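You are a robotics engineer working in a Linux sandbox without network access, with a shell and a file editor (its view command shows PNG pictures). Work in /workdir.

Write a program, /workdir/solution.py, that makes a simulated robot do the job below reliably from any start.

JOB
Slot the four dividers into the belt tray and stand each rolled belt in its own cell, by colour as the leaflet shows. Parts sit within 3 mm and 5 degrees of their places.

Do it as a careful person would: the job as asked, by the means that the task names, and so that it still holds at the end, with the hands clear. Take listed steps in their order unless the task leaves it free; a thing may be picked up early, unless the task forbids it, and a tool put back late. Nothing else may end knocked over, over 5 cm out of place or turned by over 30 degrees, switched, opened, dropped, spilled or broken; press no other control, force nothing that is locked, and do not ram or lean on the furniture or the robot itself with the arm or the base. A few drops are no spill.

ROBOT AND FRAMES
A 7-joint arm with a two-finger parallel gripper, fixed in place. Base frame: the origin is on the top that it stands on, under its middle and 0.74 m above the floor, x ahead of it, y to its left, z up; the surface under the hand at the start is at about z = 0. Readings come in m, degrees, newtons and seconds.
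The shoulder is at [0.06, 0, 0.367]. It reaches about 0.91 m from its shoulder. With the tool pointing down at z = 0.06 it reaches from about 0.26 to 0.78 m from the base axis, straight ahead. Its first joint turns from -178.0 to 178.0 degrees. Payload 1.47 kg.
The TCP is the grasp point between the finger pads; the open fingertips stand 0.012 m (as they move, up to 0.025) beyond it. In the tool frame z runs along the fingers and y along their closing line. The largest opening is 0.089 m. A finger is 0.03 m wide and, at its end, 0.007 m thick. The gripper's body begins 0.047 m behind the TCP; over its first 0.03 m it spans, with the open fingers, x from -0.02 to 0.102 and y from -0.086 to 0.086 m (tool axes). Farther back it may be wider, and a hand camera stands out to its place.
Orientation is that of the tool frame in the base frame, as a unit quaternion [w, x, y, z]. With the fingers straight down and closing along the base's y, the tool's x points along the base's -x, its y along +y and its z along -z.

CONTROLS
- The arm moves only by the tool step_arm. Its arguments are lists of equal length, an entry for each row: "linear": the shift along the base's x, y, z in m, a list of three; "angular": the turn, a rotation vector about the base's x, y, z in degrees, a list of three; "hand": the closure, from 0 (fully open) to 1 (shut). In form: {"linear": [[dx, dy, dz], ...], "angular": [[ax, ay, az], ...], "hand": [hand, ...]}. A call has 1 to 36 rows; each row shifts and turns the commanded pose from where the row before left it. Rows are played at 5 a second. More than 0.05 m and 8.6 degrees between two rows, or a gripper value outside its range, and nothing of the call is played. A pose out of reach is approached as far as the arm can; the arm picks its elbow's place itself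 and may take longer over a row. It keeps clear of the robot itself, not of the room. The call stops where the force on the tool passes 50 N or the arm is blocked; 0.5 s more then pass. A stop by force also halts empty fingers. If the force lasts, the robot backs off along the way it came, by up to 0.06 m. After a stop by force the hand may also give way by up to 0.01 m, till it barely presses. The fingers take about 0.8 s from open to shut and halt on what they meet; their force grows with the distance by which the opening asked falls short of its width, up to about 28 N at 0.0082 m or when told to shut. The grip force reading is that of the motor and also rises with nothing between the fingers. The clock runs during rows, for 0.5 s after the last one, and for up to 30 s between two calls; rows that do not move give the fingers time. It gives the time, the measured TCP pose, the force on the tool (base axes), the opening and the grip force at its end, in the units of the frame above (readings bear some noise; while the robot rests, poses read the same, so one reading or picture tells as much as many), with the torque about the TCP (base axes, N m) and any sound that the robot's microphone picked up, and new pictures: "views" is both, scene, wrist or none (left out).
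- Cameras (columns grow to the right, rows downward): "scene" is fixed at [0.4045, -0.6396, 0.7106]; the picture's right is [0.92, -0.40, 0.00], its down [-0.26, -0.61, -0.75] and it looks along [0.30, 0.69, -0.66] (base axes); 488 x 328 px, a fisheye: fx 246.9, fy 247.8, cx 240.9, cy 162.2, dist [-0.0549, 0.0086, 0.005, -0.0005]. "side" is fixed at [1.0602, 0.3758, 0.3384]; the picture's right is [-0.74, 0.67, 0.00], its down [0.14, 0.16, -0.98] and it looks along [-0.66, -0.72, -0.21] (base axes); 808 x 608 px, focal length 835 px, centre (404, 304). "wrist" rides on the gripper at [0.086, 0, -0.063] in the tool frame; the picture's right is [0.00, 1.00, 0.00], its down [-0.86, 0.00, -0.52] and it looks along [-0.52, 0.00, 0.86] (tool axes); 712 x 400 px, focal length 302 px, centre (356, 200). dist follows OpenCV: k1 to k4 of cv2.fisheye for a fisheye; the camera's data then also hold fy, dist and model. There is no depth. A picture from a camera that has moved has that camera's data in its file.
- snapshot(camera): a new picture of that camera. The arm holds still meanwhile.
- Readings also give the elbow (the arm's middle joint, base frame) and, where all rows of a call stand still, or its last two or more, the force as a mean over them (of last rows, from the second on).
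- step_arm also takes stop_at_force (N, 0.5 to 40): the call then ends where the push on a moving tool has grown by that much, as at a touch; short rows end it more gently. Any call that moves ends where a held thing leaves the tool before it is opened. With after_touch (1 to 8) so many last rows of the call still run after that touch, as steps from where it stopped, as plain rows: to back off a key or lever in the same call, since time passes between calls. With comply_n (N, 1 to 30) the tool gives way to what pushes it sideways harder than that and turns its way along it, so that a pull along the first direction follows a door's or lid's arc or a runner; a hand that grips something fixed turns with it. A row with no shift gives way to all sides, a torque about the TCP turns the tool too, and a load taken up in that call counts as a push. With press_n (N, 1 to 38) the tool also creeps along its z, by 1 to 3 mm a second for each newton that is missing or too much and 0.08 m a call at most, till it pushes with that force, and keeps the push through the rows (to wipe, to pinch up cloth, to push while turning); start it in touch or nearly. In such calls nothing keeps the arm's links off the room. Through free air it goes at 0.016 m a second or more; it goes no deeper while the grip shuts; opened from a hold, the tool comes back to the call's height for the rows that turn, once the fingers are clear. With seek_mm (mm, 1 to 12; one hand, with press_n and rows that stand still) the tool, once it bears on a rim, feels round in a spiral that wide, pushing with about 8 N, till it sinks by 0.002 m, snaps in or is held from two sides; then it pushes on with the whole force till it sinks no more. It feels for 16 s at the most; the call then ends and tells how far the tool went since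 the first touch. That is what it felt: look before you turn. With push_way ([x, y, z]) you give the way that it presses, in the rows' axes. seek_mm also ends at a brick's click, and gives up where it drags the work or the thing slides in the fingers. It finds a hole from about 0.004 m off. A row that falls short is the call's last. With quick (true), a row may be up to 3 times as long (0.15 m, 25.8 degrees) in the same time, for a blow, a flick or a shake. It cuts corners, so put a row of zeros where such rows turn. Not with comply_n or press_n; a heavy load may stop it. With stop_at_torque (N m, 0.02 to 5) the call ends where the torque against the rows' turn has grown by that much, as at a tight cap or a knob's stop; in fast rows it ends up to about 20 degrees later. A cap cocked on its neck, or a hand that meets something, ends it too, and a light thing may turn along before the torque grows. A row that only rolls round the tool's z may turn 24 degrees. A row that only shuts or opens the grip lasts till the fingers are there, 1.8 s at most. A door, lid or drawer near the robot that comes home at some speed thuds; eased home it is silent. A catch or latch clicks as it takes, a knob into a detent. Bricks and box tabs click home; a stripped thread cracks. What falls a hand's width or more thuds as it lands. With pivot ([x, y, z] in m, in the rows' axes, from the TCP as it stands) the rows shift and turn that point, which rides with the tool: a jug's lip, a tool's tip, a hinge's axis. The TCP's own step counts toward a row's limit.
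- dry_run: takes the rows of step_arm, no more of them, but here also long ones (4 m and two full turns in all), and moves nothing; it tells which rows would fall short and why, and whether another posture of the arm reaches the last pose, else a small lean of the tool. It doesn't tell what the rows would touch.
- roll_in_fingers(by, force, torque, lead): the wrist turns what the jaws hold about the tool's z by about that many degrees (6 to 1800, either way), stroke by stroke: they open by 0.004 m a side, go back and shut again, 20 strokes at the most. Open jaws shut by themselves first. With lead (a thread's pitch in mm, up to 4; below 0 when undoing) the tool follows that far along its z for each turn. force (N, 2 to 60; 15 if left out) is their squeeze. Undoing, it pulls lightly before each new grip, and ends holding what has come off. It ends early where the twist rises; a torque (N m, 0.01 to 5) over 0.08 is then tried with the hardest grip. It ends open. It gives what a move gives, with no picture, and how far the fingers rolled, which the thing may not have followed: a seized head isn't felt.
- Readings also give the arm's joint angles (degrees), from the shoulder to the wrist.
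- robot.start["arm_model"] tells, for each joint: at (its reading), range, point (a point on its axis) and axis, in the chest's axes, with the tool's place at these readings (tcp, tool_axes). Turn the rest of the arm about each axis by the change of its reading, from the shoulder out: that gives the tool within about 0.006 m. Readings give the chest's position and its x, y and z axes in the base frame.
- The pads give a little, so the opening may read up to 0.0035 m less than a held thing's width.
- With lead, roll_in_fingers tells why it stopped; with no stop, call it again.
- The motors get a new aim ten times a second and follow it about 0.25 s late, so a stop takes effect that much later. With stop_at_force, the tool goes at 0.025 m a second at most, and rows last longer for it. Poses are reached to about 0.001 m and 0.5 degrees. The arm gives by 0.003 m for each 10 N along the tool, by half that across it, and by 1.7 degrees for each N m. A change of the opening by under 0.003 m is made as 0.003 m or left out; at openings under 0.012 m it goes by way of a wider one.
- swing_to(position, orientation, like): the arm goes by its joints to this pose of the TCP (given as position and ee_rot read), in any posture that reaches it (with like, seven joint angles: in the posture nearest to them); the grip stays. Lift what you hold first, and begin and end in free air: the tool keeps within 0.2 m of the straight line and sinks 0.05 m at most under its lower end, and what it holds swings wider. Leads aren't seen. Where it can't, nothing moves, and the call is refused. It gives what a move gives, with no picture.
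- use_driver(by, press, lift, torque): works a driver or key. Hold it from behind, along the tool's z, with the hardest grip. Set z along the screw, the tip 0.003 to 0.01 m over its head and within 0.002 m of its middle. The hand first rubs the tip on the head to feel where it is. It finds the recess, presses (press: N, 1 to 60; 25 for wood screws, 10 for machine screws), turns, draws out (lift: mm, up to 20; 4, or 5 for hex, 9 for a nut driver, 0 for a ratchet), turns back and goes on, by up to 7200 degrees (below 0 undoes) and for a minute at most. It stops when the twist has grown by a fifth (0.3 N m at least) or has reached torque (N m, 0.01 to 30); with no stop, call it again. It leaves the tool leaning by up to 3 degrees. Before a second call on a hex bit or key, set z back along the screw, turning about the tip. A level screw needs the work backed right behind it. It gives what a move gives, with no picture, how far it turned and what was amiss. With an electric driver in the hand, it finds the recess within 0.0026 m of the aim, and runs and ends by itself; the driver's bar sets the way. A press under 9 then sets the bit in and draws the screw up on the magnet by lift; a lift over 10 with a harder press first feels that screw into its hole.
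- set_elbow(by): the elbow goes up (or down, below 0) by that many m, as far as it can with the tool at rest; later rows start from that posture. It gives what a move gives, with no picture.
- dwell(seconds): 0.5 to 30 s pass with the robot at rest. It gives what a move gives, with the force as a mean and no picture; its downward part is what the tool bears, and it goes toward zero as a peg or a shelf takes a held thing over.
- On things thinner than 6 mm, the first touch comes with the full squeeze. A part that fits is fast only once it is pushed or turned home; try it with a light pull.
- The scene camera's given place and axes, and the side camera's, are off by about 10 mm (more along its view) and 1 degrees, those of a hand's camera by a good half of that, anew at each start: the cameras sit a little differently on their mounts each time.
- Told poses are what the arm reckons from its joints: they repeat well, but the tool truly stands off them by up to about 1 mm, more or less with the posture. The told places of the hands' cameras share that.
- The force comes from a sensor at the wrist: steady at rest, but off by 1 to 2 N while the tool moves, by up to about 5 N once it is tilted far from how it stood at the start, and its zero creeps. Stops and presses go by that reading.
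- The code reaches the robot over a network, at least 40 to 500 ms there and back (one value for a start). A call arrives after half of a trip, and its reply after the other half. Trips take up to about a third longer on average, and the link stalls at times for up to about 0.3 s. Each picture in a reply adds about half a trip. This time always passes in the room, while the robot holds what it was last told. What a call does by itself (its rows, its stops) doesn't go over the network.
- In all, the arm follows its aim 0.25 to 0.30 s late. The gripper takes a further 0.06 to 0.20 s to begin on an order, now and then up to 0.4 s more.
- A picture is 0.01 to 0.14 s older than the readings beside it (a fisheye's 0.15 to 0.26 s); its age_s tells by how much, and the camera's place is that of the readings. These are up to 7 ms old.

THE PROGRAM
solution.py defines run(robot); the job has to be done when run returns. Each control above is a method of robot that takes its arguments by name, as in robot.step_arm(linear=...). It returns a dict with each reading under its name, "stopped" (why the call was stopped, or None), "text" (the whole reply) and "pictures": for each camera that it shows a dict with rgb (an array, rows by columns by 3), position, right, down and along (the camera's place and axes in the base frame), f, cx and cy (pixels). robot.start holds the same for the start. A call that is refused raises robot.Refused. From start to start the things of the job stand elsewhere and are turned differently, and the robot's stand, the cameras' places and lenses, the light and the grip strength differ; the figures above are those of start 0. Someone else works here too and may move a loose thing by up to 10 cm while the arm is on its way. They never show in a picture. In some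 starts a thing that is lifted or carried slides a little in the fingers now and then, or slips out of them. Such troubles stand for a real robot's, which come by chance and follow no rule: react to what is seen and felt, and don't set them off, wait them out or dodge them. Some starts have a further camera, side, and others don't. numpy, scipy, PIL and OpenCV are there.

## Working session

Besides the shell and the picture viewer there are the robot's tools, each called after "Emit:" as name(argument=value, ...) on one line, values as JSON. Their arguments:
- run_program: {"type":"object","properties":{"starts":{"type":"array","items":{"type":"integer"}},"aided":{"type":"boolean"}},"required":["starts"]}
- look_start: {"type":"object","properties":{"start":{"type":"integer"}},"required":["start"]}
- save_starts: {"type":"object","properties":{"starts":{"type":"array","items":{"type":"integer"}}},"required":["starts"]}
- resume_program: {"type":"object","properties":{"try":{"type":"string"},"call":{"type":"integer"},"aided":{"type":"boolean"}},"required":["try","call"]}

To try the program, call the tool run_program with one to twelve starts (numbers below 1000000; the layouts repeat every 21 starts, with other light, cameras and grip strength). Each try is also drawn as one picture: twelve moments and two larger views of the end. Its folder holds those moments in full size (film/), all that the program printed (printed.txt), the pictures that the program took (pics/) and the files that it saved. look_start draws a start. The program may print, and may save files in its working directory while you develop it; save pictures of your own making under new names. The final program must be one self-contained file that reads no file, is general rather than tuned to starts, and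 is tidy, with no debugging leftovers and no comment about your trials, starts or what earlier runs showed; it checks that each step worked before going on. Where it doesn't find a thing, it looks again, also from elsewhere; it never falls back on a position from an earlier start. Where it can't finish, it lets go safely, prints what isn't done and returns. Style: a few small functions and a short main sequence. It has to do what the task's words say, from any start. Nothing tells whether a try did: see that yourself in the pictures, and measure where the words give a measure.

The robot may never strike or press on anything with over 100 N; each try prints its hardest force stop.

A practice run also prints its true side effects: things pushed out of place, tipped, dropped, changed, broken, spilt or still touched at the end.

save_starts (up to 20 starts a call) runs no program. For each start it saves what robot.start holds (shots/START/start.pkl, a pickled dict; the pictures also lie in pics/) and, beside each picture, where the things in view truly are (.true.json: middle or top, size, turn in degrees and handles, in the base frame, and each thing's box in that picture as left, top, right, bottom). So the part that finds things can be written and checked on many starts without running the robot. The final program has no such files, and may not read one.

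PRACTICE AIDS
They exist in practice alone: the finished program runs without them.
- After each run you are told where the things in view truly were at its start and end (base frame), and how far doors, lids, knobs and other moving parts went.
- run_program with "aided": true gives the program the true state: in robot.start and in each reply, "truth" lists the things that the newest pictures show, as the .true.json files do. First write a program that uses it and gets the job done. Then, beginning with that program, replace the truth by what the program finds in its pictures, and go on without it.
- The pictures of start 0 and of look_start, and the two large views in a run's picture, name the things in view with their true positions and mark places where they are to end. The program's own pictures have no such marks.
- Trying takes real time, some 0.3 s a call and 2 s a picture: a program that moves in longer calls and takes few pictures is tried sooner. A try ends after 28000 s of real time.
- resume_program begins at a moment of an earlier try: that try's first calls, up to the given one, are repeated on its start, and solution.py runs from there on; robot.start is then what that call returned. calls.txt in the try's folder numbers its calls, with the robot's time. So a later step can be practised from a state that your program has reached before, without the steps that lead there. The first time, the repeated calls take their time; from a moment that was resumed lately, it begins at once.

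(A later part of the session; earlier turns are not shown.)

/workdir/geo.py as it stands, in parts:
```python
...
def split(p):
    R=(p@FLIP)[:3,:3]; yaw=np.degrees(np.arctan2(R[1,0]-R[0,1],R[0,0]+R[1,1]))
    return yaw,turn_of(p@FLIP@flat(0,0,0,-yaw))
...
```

View /workdir/v/ends.png

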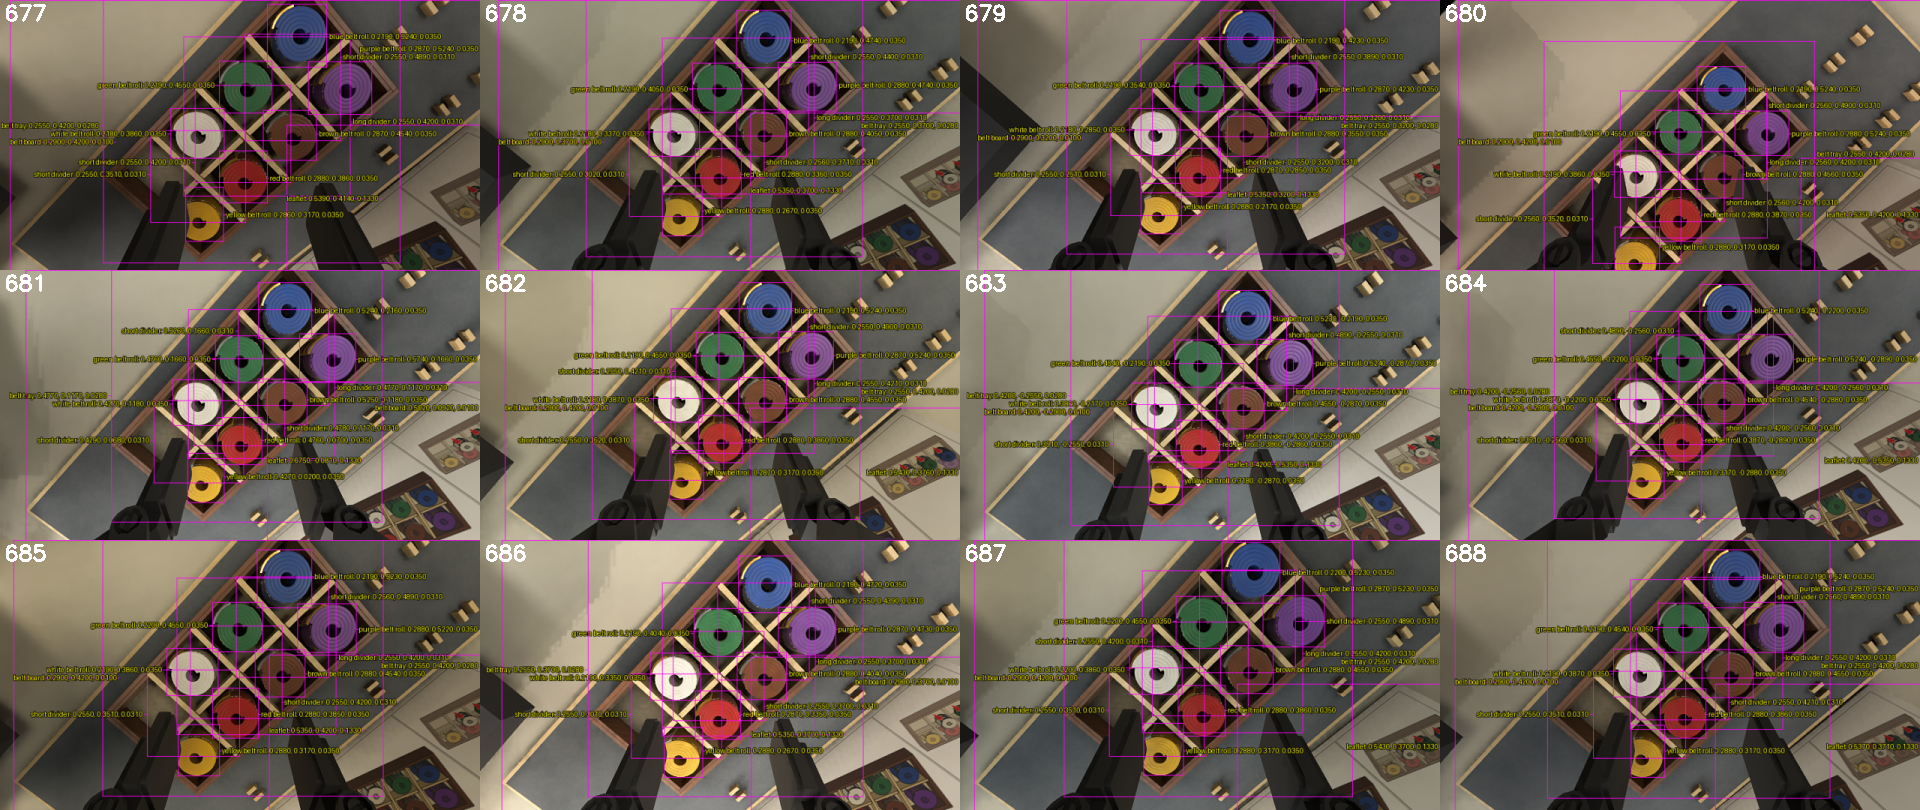

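Emit:
run_program(starts=[689,690,691,692,693,694,695,696,697])

```text
start 689: the program ran to its end; ended at 3642 s after 1915 calls; force stops 0; side effects: none; picture: runs/035_start689/film.png
truly, at the start (base frame, m): long divider middle [0.395, 0.37, 0.025], turned -90.0 degrees; short divider middle [0.345, 0.56, 0.025], turned 0.0 degrees; short divider middle [0.345, 0.61, 0.025], turned 0.0 degrees; short divider middle [0.345, 0.66, 0.025], turned 0.0 degrees; purple belt roll middle [0.289, 0.182, 0.029], turned -2.0 degrees; brown belt roll middle [0.168, 0.676, 0.029], turned -71.0 degrees; red belt roll middle [0.381, 0.15, 0.029], turned 175.0 degrees; yellow belt roll middle [0.198, 0.131, 0.029], turned -173.0 degrees; blue belt roll middle [0.21, 0.56, 0.029], turned 77.0 degrees; green belt roll middle [0.277, 0.111, 0.029], turned -14.0 degrees; white belt roll middle [0.388, 0.056, 0.029], turned 21.0 degrees; leaflet middle [0.543, 0.384, 0.133], turned -88.0 degrees; belt tray middle [0.255, 0.37, 0.028], turned -90.0 degrees; belt board middle [0.29, 0.37, 0.01], turned -90.0 degrees
truly, at the end (base frame, m): long divider middle [0.235, 0.437, 0.031], turned -87.0 degrees; short divider middle [0.231, 0.506, 0.031], turned 3.0 degrees; short divider middle [0.235, 0.437, 0.031], turned 3.0 degrees; short divider middle [0.09, 0.571, 0.014], turned -90.0 degrees; purple belt roll middle [0.263, 0.541, 0.035], turned -148.0 degrees; brown belt roll middle [0.267, 0.472, 0.035], turned -148.0 degrees; red belt roll middle [0.27, 0.404, 0.035], turned -148.0 degrees; yellow belt roll middle [0.275, 0.335, 0.035], turned -147.0 degrees; blue belt roll middle [0.193, 0.538, 0.035], turned -150.0 degrees; green belt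 roll middle [0.197, 0.469, 0.035], turned -148.0 degrees; white belt roll middle [0.202, 0.402, 0.035], turned -147.0 degrees; belt tray middle [0.235, 0.438, 0.028], turned -87.0 degrees; belt board middle [0.282, 0.405, 0.01], turned -90.0 degrees; leaflet middle [0.543, 0.384, 0.133], turned -88.0 degrees
Going on, as the right short divider doesn't go in.
Going on, as the right short divider doesn't go in.
Going on, as the right short divider doesn't go in.
Going on, as the right short divider isn't in its place yet.
Going on, as the red belt and the tray aren't to be seen together.
Going on, as the red belt doesn't go down.
Going on, as the red belt and the tray aren't to be seen together.
Going on, as the red belt isn't in its place yet.
Going on, as the red belt doesn't go down.
Going on, as the red belt doesn't go down.
Going on, as the yellow belt doesn't go down.
Going on, as the yellow belt doesn't go down.
Going on, as the yellow belt doesn't go down.
Going on, as the yellow belt doesn't go down.
Going on, as the yellow belt doesn't go down.
Going on, as the yellow belt isn't in its place yet.
Going on, as the red belt doesn't go down.
Going on, as the red belt doesn't go down.
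Going on, as the red belt doesn't go down.
Going on, as the red belt isn't in its place yet.
Going on, as the red belt doesn't go down.
Going on, as the tray isn't to be seen.
Going on, as the tray isn't to be seen.
Going on, as the yellow belt isn't in its place yet.
Going on, as the tray isn't to be seen.
Going on, as the yellow belt isn't in its place yet.
Going on, as the tray isn't to be seen.
Going on, as the yellow belt isn't in its place yet.
Going on, as the tray isn't to be seen.
Going on, as the tray isn't to be seen.
Going on, as the tray isn't to be seen.
Going on, as the red belt and the tray aren't to be seen together.
Going on, as the red belt isn't in its place yet.
Going on, as the red belt doesn't go down.
Going on, as the red belt isn't in its place yet.
Going on, as the red belt isn't in its place yet.
Going on, as the red belt doesn't go down.
Going on, as the right short divider isn't in its place yet.
Going on, as the right short divider isn't in its place yet.
Going on, as the right short divider isn't in its place yet.
Going on, as the right short divider isn't in its place yet.
Going on, as the right short divider isn't in its place yet.
Going on, as the right short divider isn't in its place yet.
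Not done: right short divider.

start 690: the program ran to its end; ended at 655 s after 378 calls; force stops 0; side effects: none; picture: runs/035_start690/film.png
truly, at the start (base frame, m): long divider middle [0.42, -0.395, 0.025], turned 180.0 degrees; short divider middle [0.61, -0.345, 0.025], turned -90.0 degrees; short divider middle [0.66, -0.345, 0.025], turned -90.0 degrees; short divider middle [0.71, -0.345, 0.025], turned -90.0 degrees; purple belt roll middle [0.215, -0.288, 0.029], turned 120.0 degrees; brown belt roll middle [0.721, -0.135, 0.026], turned 6.0 degrees; red belt roll middle [0.22, -0.378, 0.029], turned 114.0 degrees; yellow belt roll middle [0.181, -0.198, 0.029], turned 97.0 degrees; blue belt roll middle [0.628, -0.186, 0.029], turned -102.0 degrees; green belt roll middle [0.123, -0.322, 0.029], turned 177.0 degrees; white belt roll middle [0.122, -0.414, 0.029], turned 52.0 degrees; belt tray middle [0.42, -0.255, 0.028], turned 180.0 degrees; belt board middle [0.42, -0.29, 0.01], turned 180.0 degrees; leaflet middle [0.42, -0.535, 0.133], turned 180.0 degrees
truly, at the end (base frame, m): long divider middle [0.42, -0.255, 0.031], turned 180.0 degrees; short divider middle [0.489, -0.256, 0.031], turned 90.0 degrees; short divider middle [0.42, -0.256, 0.031], turned -90.0 degrees; short divider middle [0.351, -0.255, 0.031], turned -90.0 degrees; purple belt roll middle [0.523, -0.288, 0.035], turned 119.0 degrees; brown belt roll middle [0.454, -0.287, 0.035], turned 120.0 degrees; red belt roll middle [0.385, -0.288, 0.035], turned 119.0 degrees; yellow belt roll middle [0.318, -0.288, 0.035], turned 120.0 degrees; blue belt roll middle [0.523, -0.22, 0.035], turned 119.0 degrees; green belt roll middle [0.454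, -0.219, 0.035], turned 120.0 degrees; white belt roll middle [0.386, -0.219, 0.035], turned 120.0 degrees; belt tray middle [0.42, -0.255, 0.028], turned 180.0 degrees; belt board middle [0.42, -0.29, 0.01], turned 180.0 degrees; leaflet middle [0.42, -0.535, 0.133], turned 180.0 degrees
Going on, as the red belt slipped out.
Going on, as the blue belt slipped out.

start 691: the program ran to its end; ended at 664 s after 357 calls; force stops 0; side effects: none; picture: runs/035_start691/film.png
truly, at the start (base frame, m): long divider middle [0.395, 0.37, 0.025], turned -90.0 degrees; short divider middle [0.345, 0.56, 0.025], turned 0.0 degrees; short divider middle [0.345, 0.61, 0.025], turned 0.0 degrees; short divider middle [0.345, 0.66, 0.025], turned 0.0 degrees; purple belt roll middle [0.288, 0.165, 0.029], turned -150.0 degrees; brown belt roll middle [0.165, 0.667, 0.029], turned -56.0 degrees; red belt roll middle [0.378, 0.17, 0.029], turned -156.0 degrees; yellow belt roll middle [0.198, 0.131, 0.029], turned -173.0 degrees; blue belt roll middle [0.203, 0.569, 0.029], turned -138.0 degrees; green belt roll middle [0.273, 0.067, 0.029], turned 131.0 degrees; white belt roll middle [0.378, 0.085, 0.029], turned -167.0 degrees; belt tray middle [0.255, 0.37, 0.028], turned -90.0 degrees; belt board middle [0.29, 0.37, 0.01], turned -90.0 degrees
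truly, at the end (base frame, m): long divider middle [0.255, 0.371, 0.031], turned -90.0 degrees; short divider middle [0.255, 0.44, 0.031], turned 0.0 degrees; short divider middle [0.255, 0.371, 0.031], turned 0.0 degrees; short divider middle [0.255, 0.302, 0.031], turned 0.0 degrees; purple belt roll middle [0.287, 0.475, 0.035], turned -152.0 degrees; brown belt roll middle [0.288, 0.406, 0.035], turned -155.0 degrees; red belt roll middle [0.287, 0.337, 0.035], turned -151.0 degrees; yellow belt roll middle [0.288, 0.268, 0.035], turned -152.0 degrees; blue belt roll middle [0.22, 0.474, 0.035], turned -151.0 degrees; green belt roll middle [0.22, 0.405, 0.035], turned -152.0 degrees; white belt roll middle [0.219, 0.336, 0.035], turned -151.0 degrees; belt tray middle [0.255, 0.37, 0.028], turned -90.0 degrees; belt board middle [0.29, 0.37, 0.01], turned -90.0 degrees; leaflet middle [0.543, 0.356, 0.133], turned -92.0 degrees

start 692: the program ran to its end; ended at 623 s after 341 calls; force stops 0; side effects: none; picture: runs/035_start692/film.png
truly, at the start (base frame, m): long divider middle [0.395, 0.42, 0.025], turned -90.0 degrees; short divider middle [0.345, 0.61, 0.025], turned 0.0 degrees; short divider middle [0.345, 0.66, 0.025], turned 0.0 degrees; short divider middle [0.345, 0.71, 0.025], turned 0.0 degrees; purple belt roll middle [0.288, 0.215, 0.029], turned -150.0 degrees; brown belt roll middle [0.175, 0.7, 0.029], turned 172.0 degrees; red belt roll middle [0.378, 0.22, 0.029], turned -156.0 degrees; yellow belt roll middle [0.213, 0.232, 0.029], turned 83.0 degrees; blue belt roll middle [0.163, 0.623, 0.029], turned 157.0 degrees; green belt roll middle [0.288, 0.129, 0.029], turned -130.0 degrees; white belt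 roll middle [0.38, 0.105, 0.029], turned -169.0 degrees; belt tray middle [0.255, 0.42, 0.028], turned -90.0 degrees; belt board middle [0.29, 0.42, 0.01], turned -90.0 degrees; leaflet middle [0.535, 0.42, 0.133], turned -90.0 degrees
truly, at the end (base frame, m): long divider middle [0.255, 0.42, 0.031], turned -90.0 degrees; short divider middle [0.255, 0.489, 0.031], turned 0.0 degrees; short divider middle [0.256, 0.42, 0.031], turned 0.0 degrees; short divider middle [0.256, 0.351, 0.031], turned 0.0 degrees; purple belt roll middle [0.289, 0.523, 0.035], turned -152.0 degrees; brown belt roll middle [0.288, 0.455, 0.035], turned -151.0 degrees; red belt roll middle [0.289, 0.386, 0.035], turned -150.0 degrees; yellow belt roll middle [0.289, 0.317, 0.035], turned -150.0 degrees; blue belt roll middle [0.219, 0.523, 0.035], turned -150.0 degrees; green belt roll middle [0.22, 0.455, 0.035], turned -152.0 degrees; white belt roll middle [0.22, 0.386, 0.035], turned -151.0 degrees; belt tray middle [0.255, 0.42, 0.028], turned -90.0 degrees; belt board middle [0.29, 0.42, 0.01], turned -90.0 degrees; leaflet middle [0.535, 0.42, 0.133], turned -90.0 degrees
Going on, as the red belt slipped out.

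start 693: the program ran to its end; ended at 675 s after 341 calls; force stops 0; side effects: none; picture: runs/035_start693/film.png
truly, at the start (base frame, m): long divider middle [0.42, -0.395, 0.025], turned 180.0 degrees; short divider middle [0.61, -0.345, 0.025], turned -90.0 degrees; short divider middle [0.66, -0.345, 0.025], turned -90.0 degrees; short divider middle [0.71, -0.345, 0.025], turned -90.0 degrees; purple belt roll middle [0.215, -0.288, 0.029], turned 120.0 degrees; brown belt roll middle [0.715, -0.181, 0.029], turned 24.0 degrees; red belt roll middle [0.238, -0.386, 0.029], turned -169.0 degrees; yellow belt roll middle [0.181, -0.198, 0.029], turned 97.0 degrees; blue belt roll middle [0.611, -0.167, 0.029], turned -173.0 degrees; green belt roll middle [0.105, -0.299, 0.029], turned 130.0 degrees; white belt roll middle [0.135, -0.397, 0.029], turned -110.0 degrees; leaflet middle [0.42, -0.535, 0.133], turned -180.0 degrees
truly, at the end (base frame, m): long divider middle [0.42, -0.255, 0.031], turned -180.0 degrees; short divider middle [0.489, -0.255, 0.031], turned 90.0 degrees; short divider middle [0.42, -0.255, 0.031], turned -90.0 degrees; short divider middle [0.351, -0.255, 0.031], turned -90.0 degrees; purple belt roll middle [0.523, -0.287, 0.035], turned 120.0 degrees; brown belt roll middle [0.455, -0.288, 0.035], turned 119.0 degrees; red belt roll middle [0.386, -0.288, 0.035], turned 120.0 degrees; yellow belt roll middle [0.317, -0.287, 0.035], turned 120.0 degrees; blue belt roll middle [0.523, -0.219, 0.035], turned 119.0 degrees; green belt roll middle [0.454, -0.219, 0.035], turned 116.0 degrees; white belt roll middle [0.385, -0.22, 0.035], turned 120.0 degrees; belt tray middle [0.42, -0.255, 0.028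], turned -180.0 degrees; belt board middle [0.42, -0.29, 0.01], turned 180.0 degrees; leaflet middle [0.42, -0.535, 0.133], turned -180.0 degrees
Going on, as the green belt slipped out.

start 694: the program ran to its end; ended at 563 s after 359 calls; force stops 0; side effects: none; picture: runs/035_start694/film.png
truly, at the start (base frame, m): long divider middle [0.395, 0.37, 0.025], turned -90.0 degrees; short divider middle [0.345, 0.56, 0.025], turned 0.0 degrees; short divider middle [0.345, 0.61, 0.025], turned 0.0 degrees; short divider middle [0.345, 0.66, 0.025], turned 0.0 degrees; purple belt roll middle [0.282, 0.159, 0.029], turned 121.0 degrees; brown belt roll middle [0.208, 0.654, 0.029], turned -125.0 degrees; red belt roll middle [0.373, 0.155, 0.029], turned 177.0 degrees; yellow belt roll middle [0.198, 0.131, 0.029], turned -173.0 degrees; blue belt roll middle [0.171, 0.569, 0.029], turned -2.0 degrees; green belt roll middle [0.267, 0.07, 0.029], turned -173.0 degrees; white belt roll middle [0.378, 0.085, 0.029], turned -168.0 degrees; belt tray middle [0.255, 0.37, 0.028], turned -90.0 degrees; belt board middle [0.29, 0.37, 0.01], turned -90.0 degrees; leaflet middle [0.535, 0.37, 0.133], turned -90.0 degrees
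truly, at the end (base frame, m): long divider middle [0.255, 0.37, 0.031], turned -90.0 degrees; short divider middle [0.256, 0.439, 0.031], turned 0.0 degrees; short divider middle [0.256, 0.37, 0.031], turned 0.0 degrees; short divider middle [0.255, 0.301, 0.031], turned 0.0 degrees; purple belt roll middle [0.287, 0.474, 0.035], turned -149.0 degrees; brown belt roll middle [0.288, 0.405, 0.035], turned -151.0 degrees; red belt roll middle [0.287, 0.336, 0.035], turned -151.0 degrees; yellow belt roll middle [0.288, 0.268, 0.035], turned -151.0 degrees; blue belt roll middle [0.218, 0.475, 0.035], turned -151.0 degrees; green belt roll middle [0.217, 0.405, 0.035], turned -150.0 degrees; white belt roll middle [0.219, 0.337, 0.035], turned -151.0 degrees; belt tray middle [0.255, 0.37, 0.028], turned -90.0 degrees; belt board middle [0.29, 0.37, 0.01], turned -90.0 degrees; leaflet middle [0.535, 0.37, 0.133], turned -90.0 degrees
Going on, as the fingers missed the white belt.

start 695: the program ran to its end; ended at 601 s after 344 calls; force stops 0; side effects: none; picture: runs/035_start695/film.png
truly, at the start (base frame, m): long divider middle [0.42, -0.395, 0.025], turned 180.0 degrees; short divider middle [0.61, -0.345, 0.025], turned -90.0 degrees; short divider middle [0.66, -0.345, 0.025], turned -90.0 degrees; short divider middle [0.71, -0.345, 0.025], turned -90.0 degrees; purple belt roll middle [0.215, -0.288, 0.029], turned 120.0 degrees; brown belt roll middle [0.721, -0.132, 0.025], turned -77.0 degrees; red belt roll middle [0.22, -0.378, 0.029], turned 114.0 degrees; yellow belt roll middle [0.181, -0.198, 0.029], turned 97.0 degrees; blue belt roll middle [0.619, -0.203, 0.029], turned 132.0 degrees; green belt roll middle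 [0.103, -0.248, 0.029], turned 97.0 degrees; white belt roll middle [0.147, -0.367, 0.029], turned -103.0 degrees; belt tray middle [0.42, -0.255, 0.028], turned 180.0 degrees; belt board middle [0.42, -0.29, 0.01], turned 180.0 degrees; leaflet middle [0.471, -0.536, 0.133], turned -180.0 degrees
truly, at the end (base frame, m): long divider middle [0.42, -0.255, 0.031], turned -180.0 degrees; short divider middle [0.49, -0.255, 0.031], turned 90.0 degrees; short divider middle [0.421, -0.255, 0.031], turned -90.0 degrees; short divider middle [0.352, -0.256, 0.031], turned -90.0 degrees; purple belt roll middle [0.523, -0.288, 0.035], turned 119.0 degrees; brown belt roll middle [0.455, -0.289, 0.035], turned 120.0 degrees; red belt roll middle [0.385, -0.289, 0.035], turned 118.0 degrees; yellow belt roll middle [0.316, -0.288, 0.035], turned 120.0 degrees; blue belt roll middle [0.522, -0.219, 0.035], turned 119.0 degrees; green belt roll middle [0.454, -0.219, 0.035], turned 119.0 degrees; white belt roll middle [0.385, -0.22, 0.035], turned 118.0 degrees; belt tray middle [0.42, -0.255, 0.028], turned 180.0 degrees; belt board middle [0.42, -0.29, 0.01], turned 180.0 degrees; leaflet middle [0.471, -0.536, 0.133], turned -180.0 degrees
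Going on, as the brown belt has moved.

start 696: the program ran to its end; ended at 528 s after 329 calls; force stops 0; side effects: none; picture: runs/035_start696/film.png
truly, at the start (base frame, m): long divider middle [0.576, 0.018, 0.025], turned -135.0 degrees; short divider middle [0.675, 0.188, 0.025], turned -45.0 degrees; short divider middle [0.711, 0.223, 0.025], turned -45.0 degrees; short divider middle [0.746, 0.258, 0.025], turned -45.0 degrees; purple belt roll middle [0.356, -0.052, 0.029], turned 165.0 degrees; brown belt roll middle [0.601, 0.409, 0.026], turned -124.0 degrees; red belt roll middle [0.423, -0.112, 0.029], turned 159.0 degrees; yellow belt roll middle [0.268, -0.012, 0.029], turned 142.0 degrees; blue belt roll middle [0.581, 0.295, 0.029], turned 177.0 degrees; green belt roll middle [0.295, -0.112, 0.029], turned -175.0 degrees; white belt roll middle [0.366, -0.208, 0.029], turned -92.0 degrees; leaflet middle [0.675, -0.081, 0.133], turned -135.0 degrees
truly, at the end (base frame, m): long divider middle [0.477, 0.117, 0.031], turned -135.0 degrees; short divider middle [0.526, 0.166, 0.031], turned 135.0 degrees; short divider middle [0.478, 0.117, 0.031], turned 135.0 degrees; short divider middle [0.429, 0.068, 0.031], turned -45.0 degrees; purple belt roll middle [0.574, 0.166, 0.035], turned 163.0 degrees; brown belt roll middle [0.524, 0.118, 0.035], turned 166.0 degrees; red belt roll middle [0.476, 0.069, 0.035], turned 164.0 degrees; yellow belt roll middle [0.427, 0.021, 0.035], turned 164.0 degrees; blue belt roll middle [0.524, 0.215, 0.035], turned 164.0 degrees; green belt roll middle [0.476, 0.167, 0.035], turned 161.0 degrees; white belt roll middle [0.427, 0.118, 0.035], turned 164.0 degrees; belt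 tray middle [0.477, 0.117, 0.028], turned -135.0 degrees; belt board middle [0.502, 0.092, 0.01], turned -135.0 degrees; leaflet middle [0.675, -0.081, 0.133], turned -135.0 degrees

start 697: the program ran to its end; ended at 652 s after 337 calls; force stops 0; side effects: none; picture: runs/035_start697/film.png
truly, at the start (base frame, m): long divider middle [0.395, 0.42, 0.025], turned -90.0 degrees; short divider middle [0.345, 0.61, 0.025], turned 0.0 degrees; short divider middle [0.345, 0.66, 0.025], turned 0.0 degrees; short divider middle [0.345, 0.71, 0.025], turned 0.0 degrees; purple belt roll middle [0.306, 0.216, 0.029], turned 132.0 degrees; brown belt roll middle [0.2, 0.729, 0.029], turned -179.0 degrees; red belt roll middle [0.39, 0.237, 0.029], turned 97.0 degrees; yellow belt roll middle [0.198, 0.181, 0.029], turned -173.0 degrees; blue belt roll middle [0.136, 0.616, 0.026], turned 28.0 degrees; green belt roll middle [0.288, 0.129, 0.029], turned -130.0 degrees; white belt roll middle [0.378, 0.135, 0.029], turned -168.0 degrees; belt tray middle [0.255, 0.42, 0.028], turned -90.0 degrees; belt board middle [0.29, 0.42, 0.01], turned -90.0 degrees
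truly, at the end (base frame, m): long divider middle [0.255, 0.42, 0.031], turned -90.0 degrees; short divider middle [0.255, 0.489, 0.031], turned 0.0 degrees; short divider middle [0.256, 0.421, 0.031], turned 0.0 degrees; short divider middle [0.255, 0.351, 0.031], turned 0.0 degrees; purple belt roll middle [0.289, 0.523, 0.035], turned -150.0 degrees; brown belt roll middle [0.288, 0.455, 0.035], turned -153.0 degrees; red belt roll middle [0.287, 0.385, 0.035], turned -154.0 degrees; yellow belt roll middle [0.287, 0.316, 0.035], turned -153.0 degrees; blue belt roll middle [0.218, 0.523, 0.035], turned -149.0 degrees; green belt roll middle [0.22, 0.454, 0.035], turned -151.0 degrees; white belt roll middle [0.219, 0.385, 0.035], turned -150.0 degrees; belt tray middle [0.255, 0.42, 0.028], turned -90.0 degrees; belt board middle [0.29, 0.42, 0.01], turned -90.0 degrees; leaflet middle [0.543, 0.416, 0.133], turned -92.0 degrees
Going on, as the brown belt isn't in its place yet.
```

```bash
cd /workdir; cat > sheet.py <<'E'
import glob,cv2,numpy as np,sys
run,a,b=sys.argv[1],int(sys.argv[2]),int(sys.argv[3])
num=lambda f:int(f.split('/')[-1].split('_')[0])
fs=sorted(glob.glob(f'/workdir/runs/{run}/pics/*_wrist.png'),key=num)
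sel=[f for f in fs if a<=num(f)<=b][:30]; print(len(fs),[num(f) for f in sel])
ims=[]
for f in sel:
    im=cv2.resize(cv2.imread(f),(356,200),interpolation=cv2.INTER_AREA); cv2.putText(im,str(num(f)),(4,16),0,0.6,(0,255,255),2); ims.append(im)
while len(ims)%5: ims.append(0*ims[0])
cv2.imwrite('/workdir/v/s.png',np.vstack([np.hstack(ims[i:i+5]) for i in range(0,len(ims),5)]))
E
python3 sheet.py 035_start689 125 400
```

```text
351 [125, 133, 135, 146, 150, 158, 166, 168, 177, 179, 188, 190, 200, 202, 220, 223, 226, 231, 235, 240, 247, 249, 256, 258, 267, 269, 276, 278, 292, 296]
```

View /workdir/v/s.png

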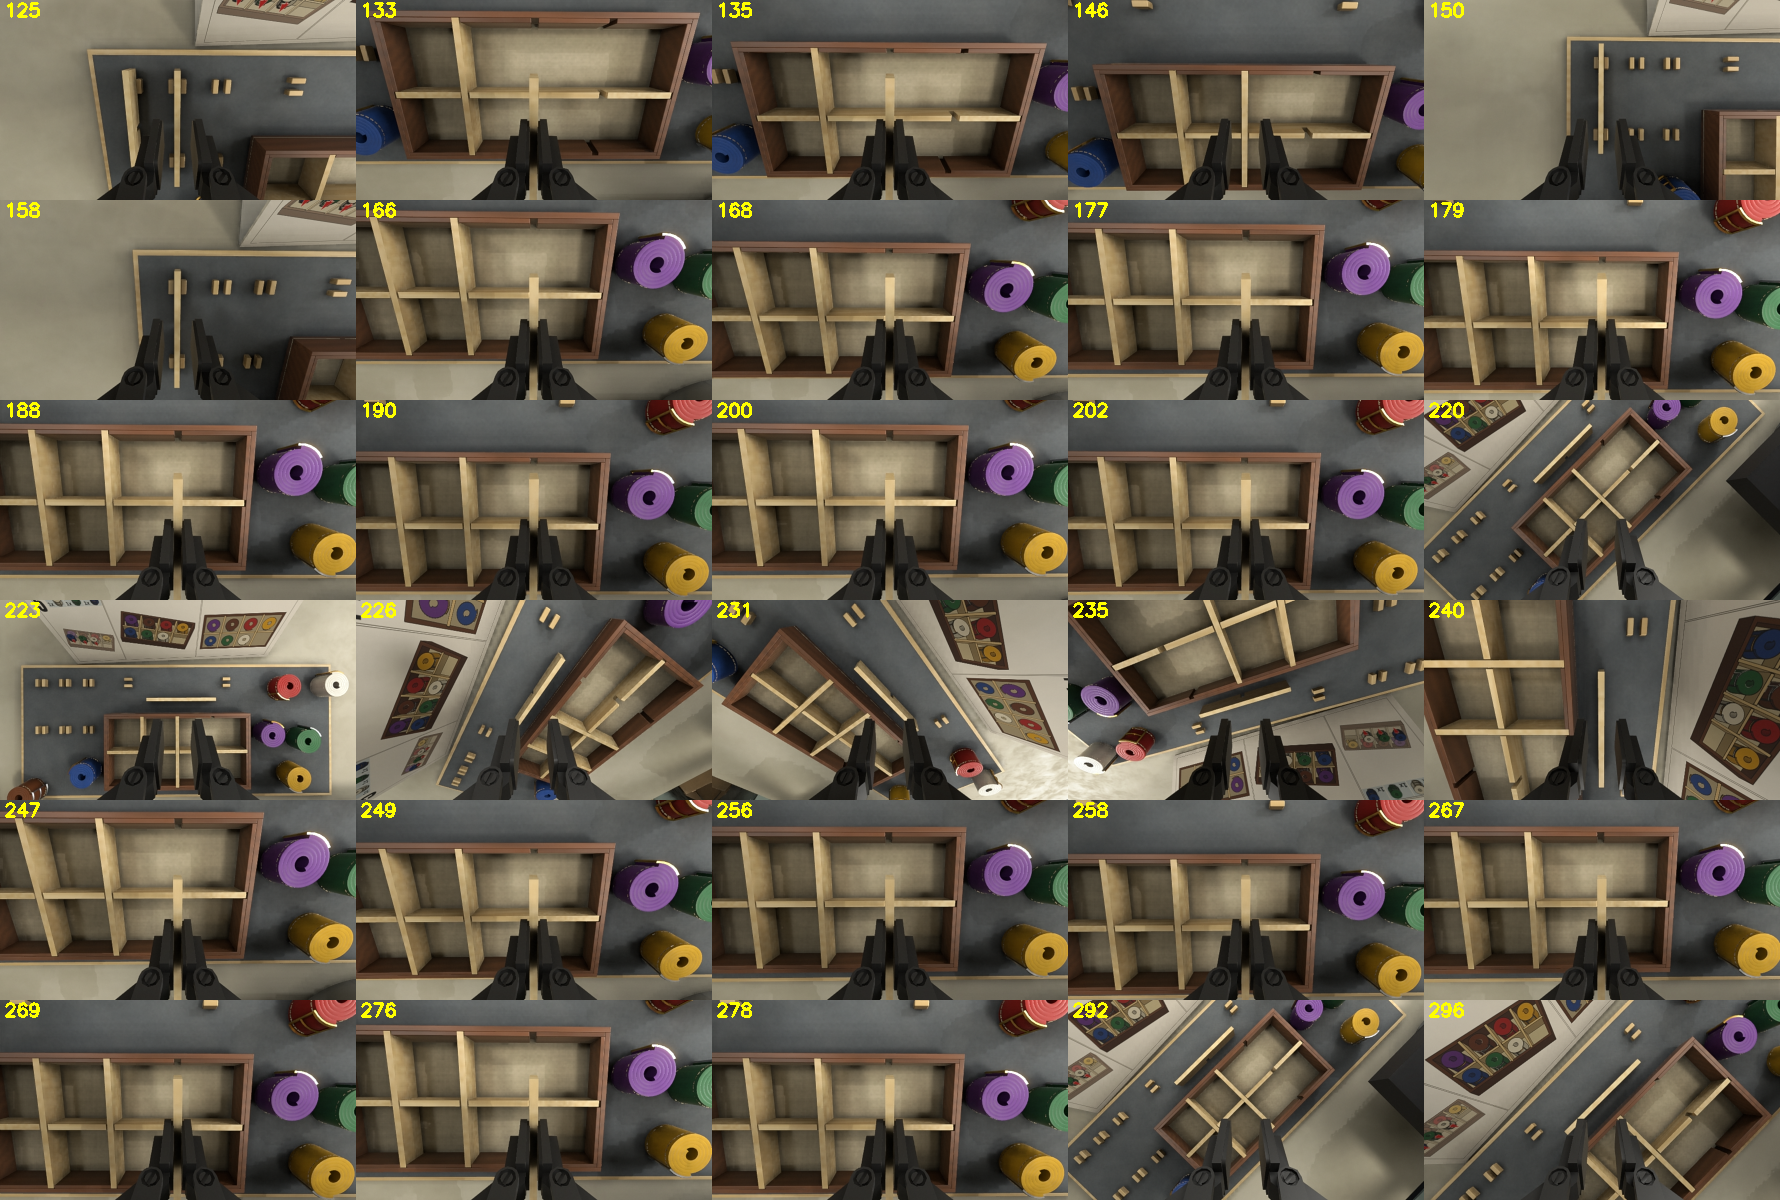

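```bash
cd /workdir && python3 sheet.py 035_start689 297 560
```

```text
351 [300, 308, 310, 319, 321, 330, 332, 340, 342, 359, 362, 368, 375, 377, 380, 382, 391, 395, 399, 404, 411, 413, 423, 432, 436, 442, 446, 451, 455, 463]
```

View /workdir/v/s.png

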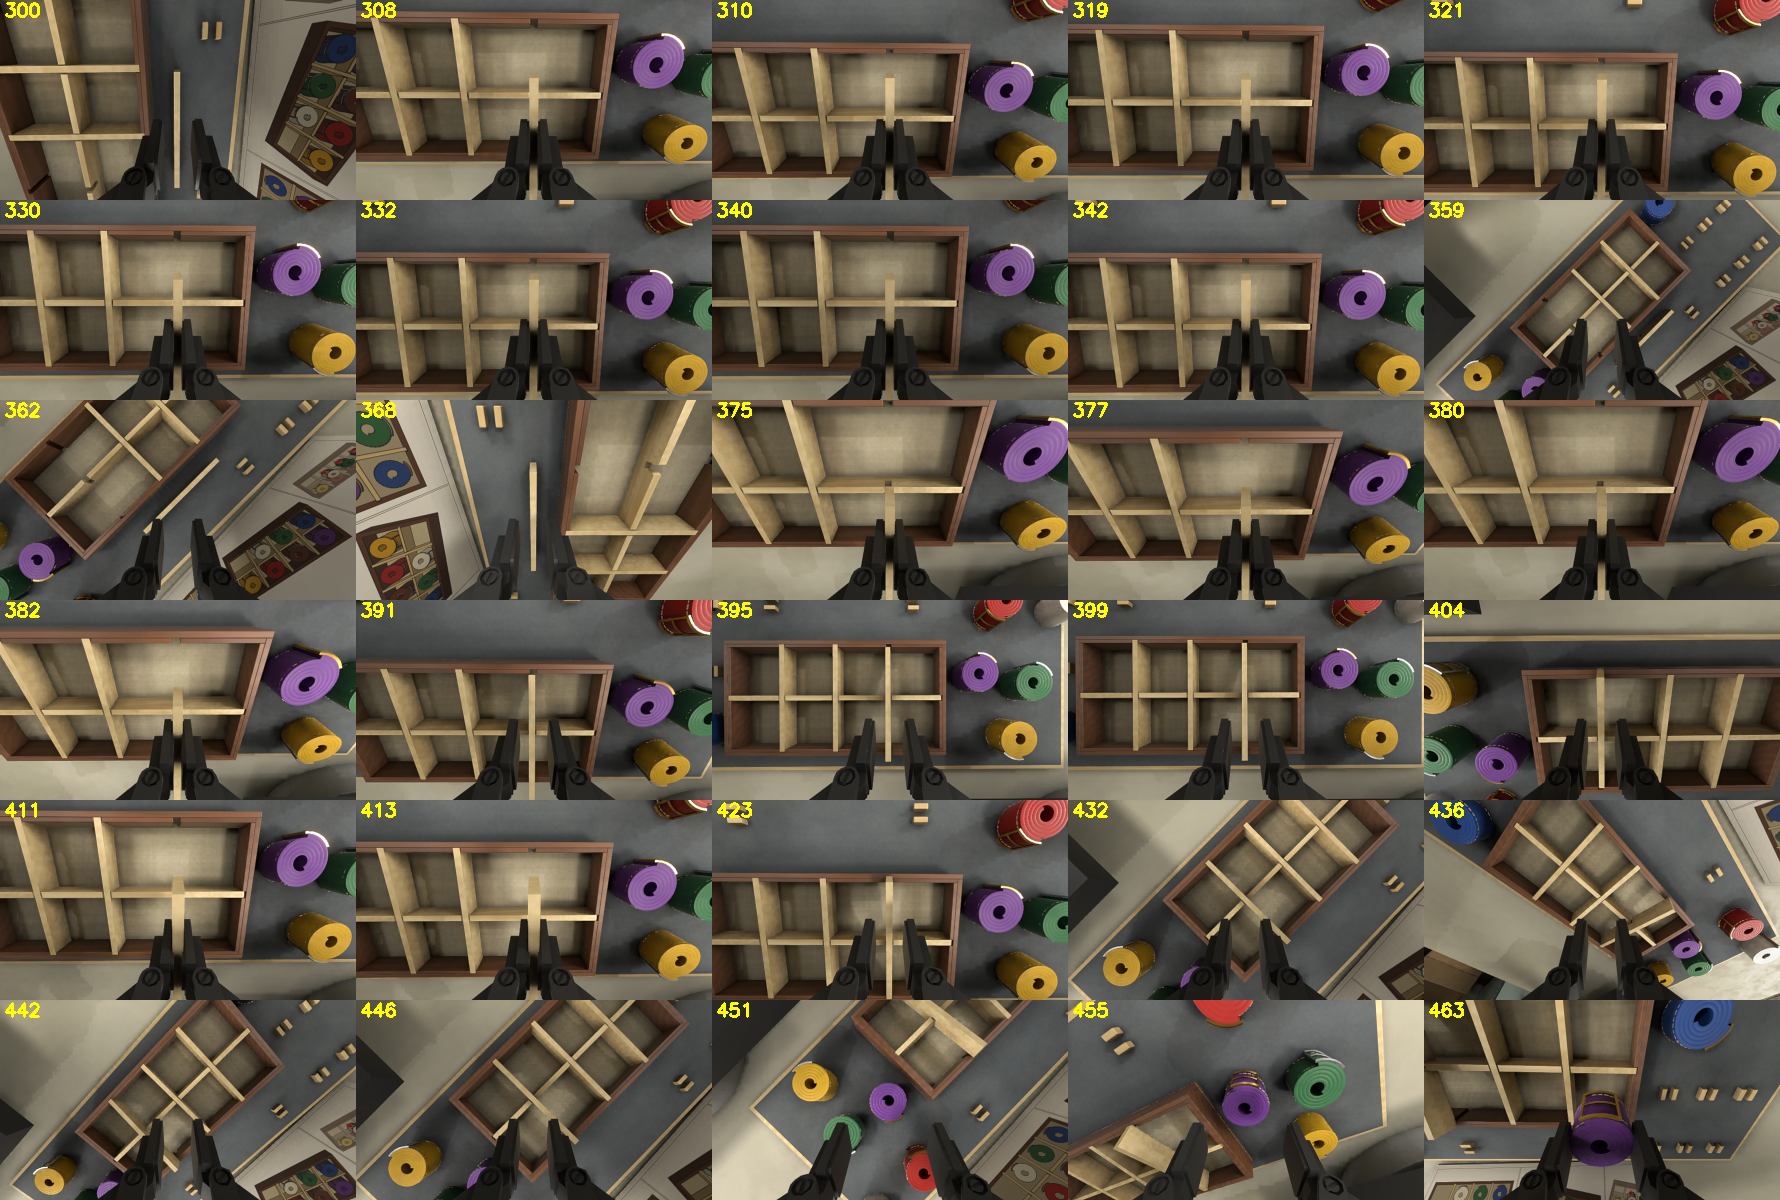

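```bash
cd /workdir; ls runs/035_start689/pics/*wrist.png | sed 's/.*\///;s/_.*//' | sort -n | head -24 | tr '\n' ' '; python3 - <<'E'
import cv2,numpy as np
P='/workdir/runs/035_start689/pics/%03d_wrist.png'
def c(n):
    im=cv2.resize(cv2.imread(P%n),(640,360),interpolation=cv2.INTER_AREA); cv2.putText(im,str(n),(4,20),0,0.8,(0,255,255),2); return im
cv2.imwrite('/workdir/v/s.png',np.vstack([np.hstack([c(395),c(411),c(423)]),np.hstack([c(432),c(436),c(446)])]))
E
sed -n '166,182p' runs/035_start689/calls.txt
```

```text
000 003 007 012 016 021 026 032 039 048 056 059 070 075 079 084 093 101 103 112 117 125 133 135 166 273.8 s step_arm
167 275.1 s step_arm
168 276.5 s step_arm
169 277.3 s step_arm
170 278.5 s step_arm
171 279.3 s step_arm
172 281.4 s step_arm
173 282.7 s step_arm
174 283.9 s step_arm
175 286.2 s step_arm
176 287.9 s step_arm
177 289.4 s step_arm
178 289.6 s dry_run
179 294.1 s step_arm
180 296.7 s step_arm
181 298.0 s step_arm
182 299.4 s step_arm
```

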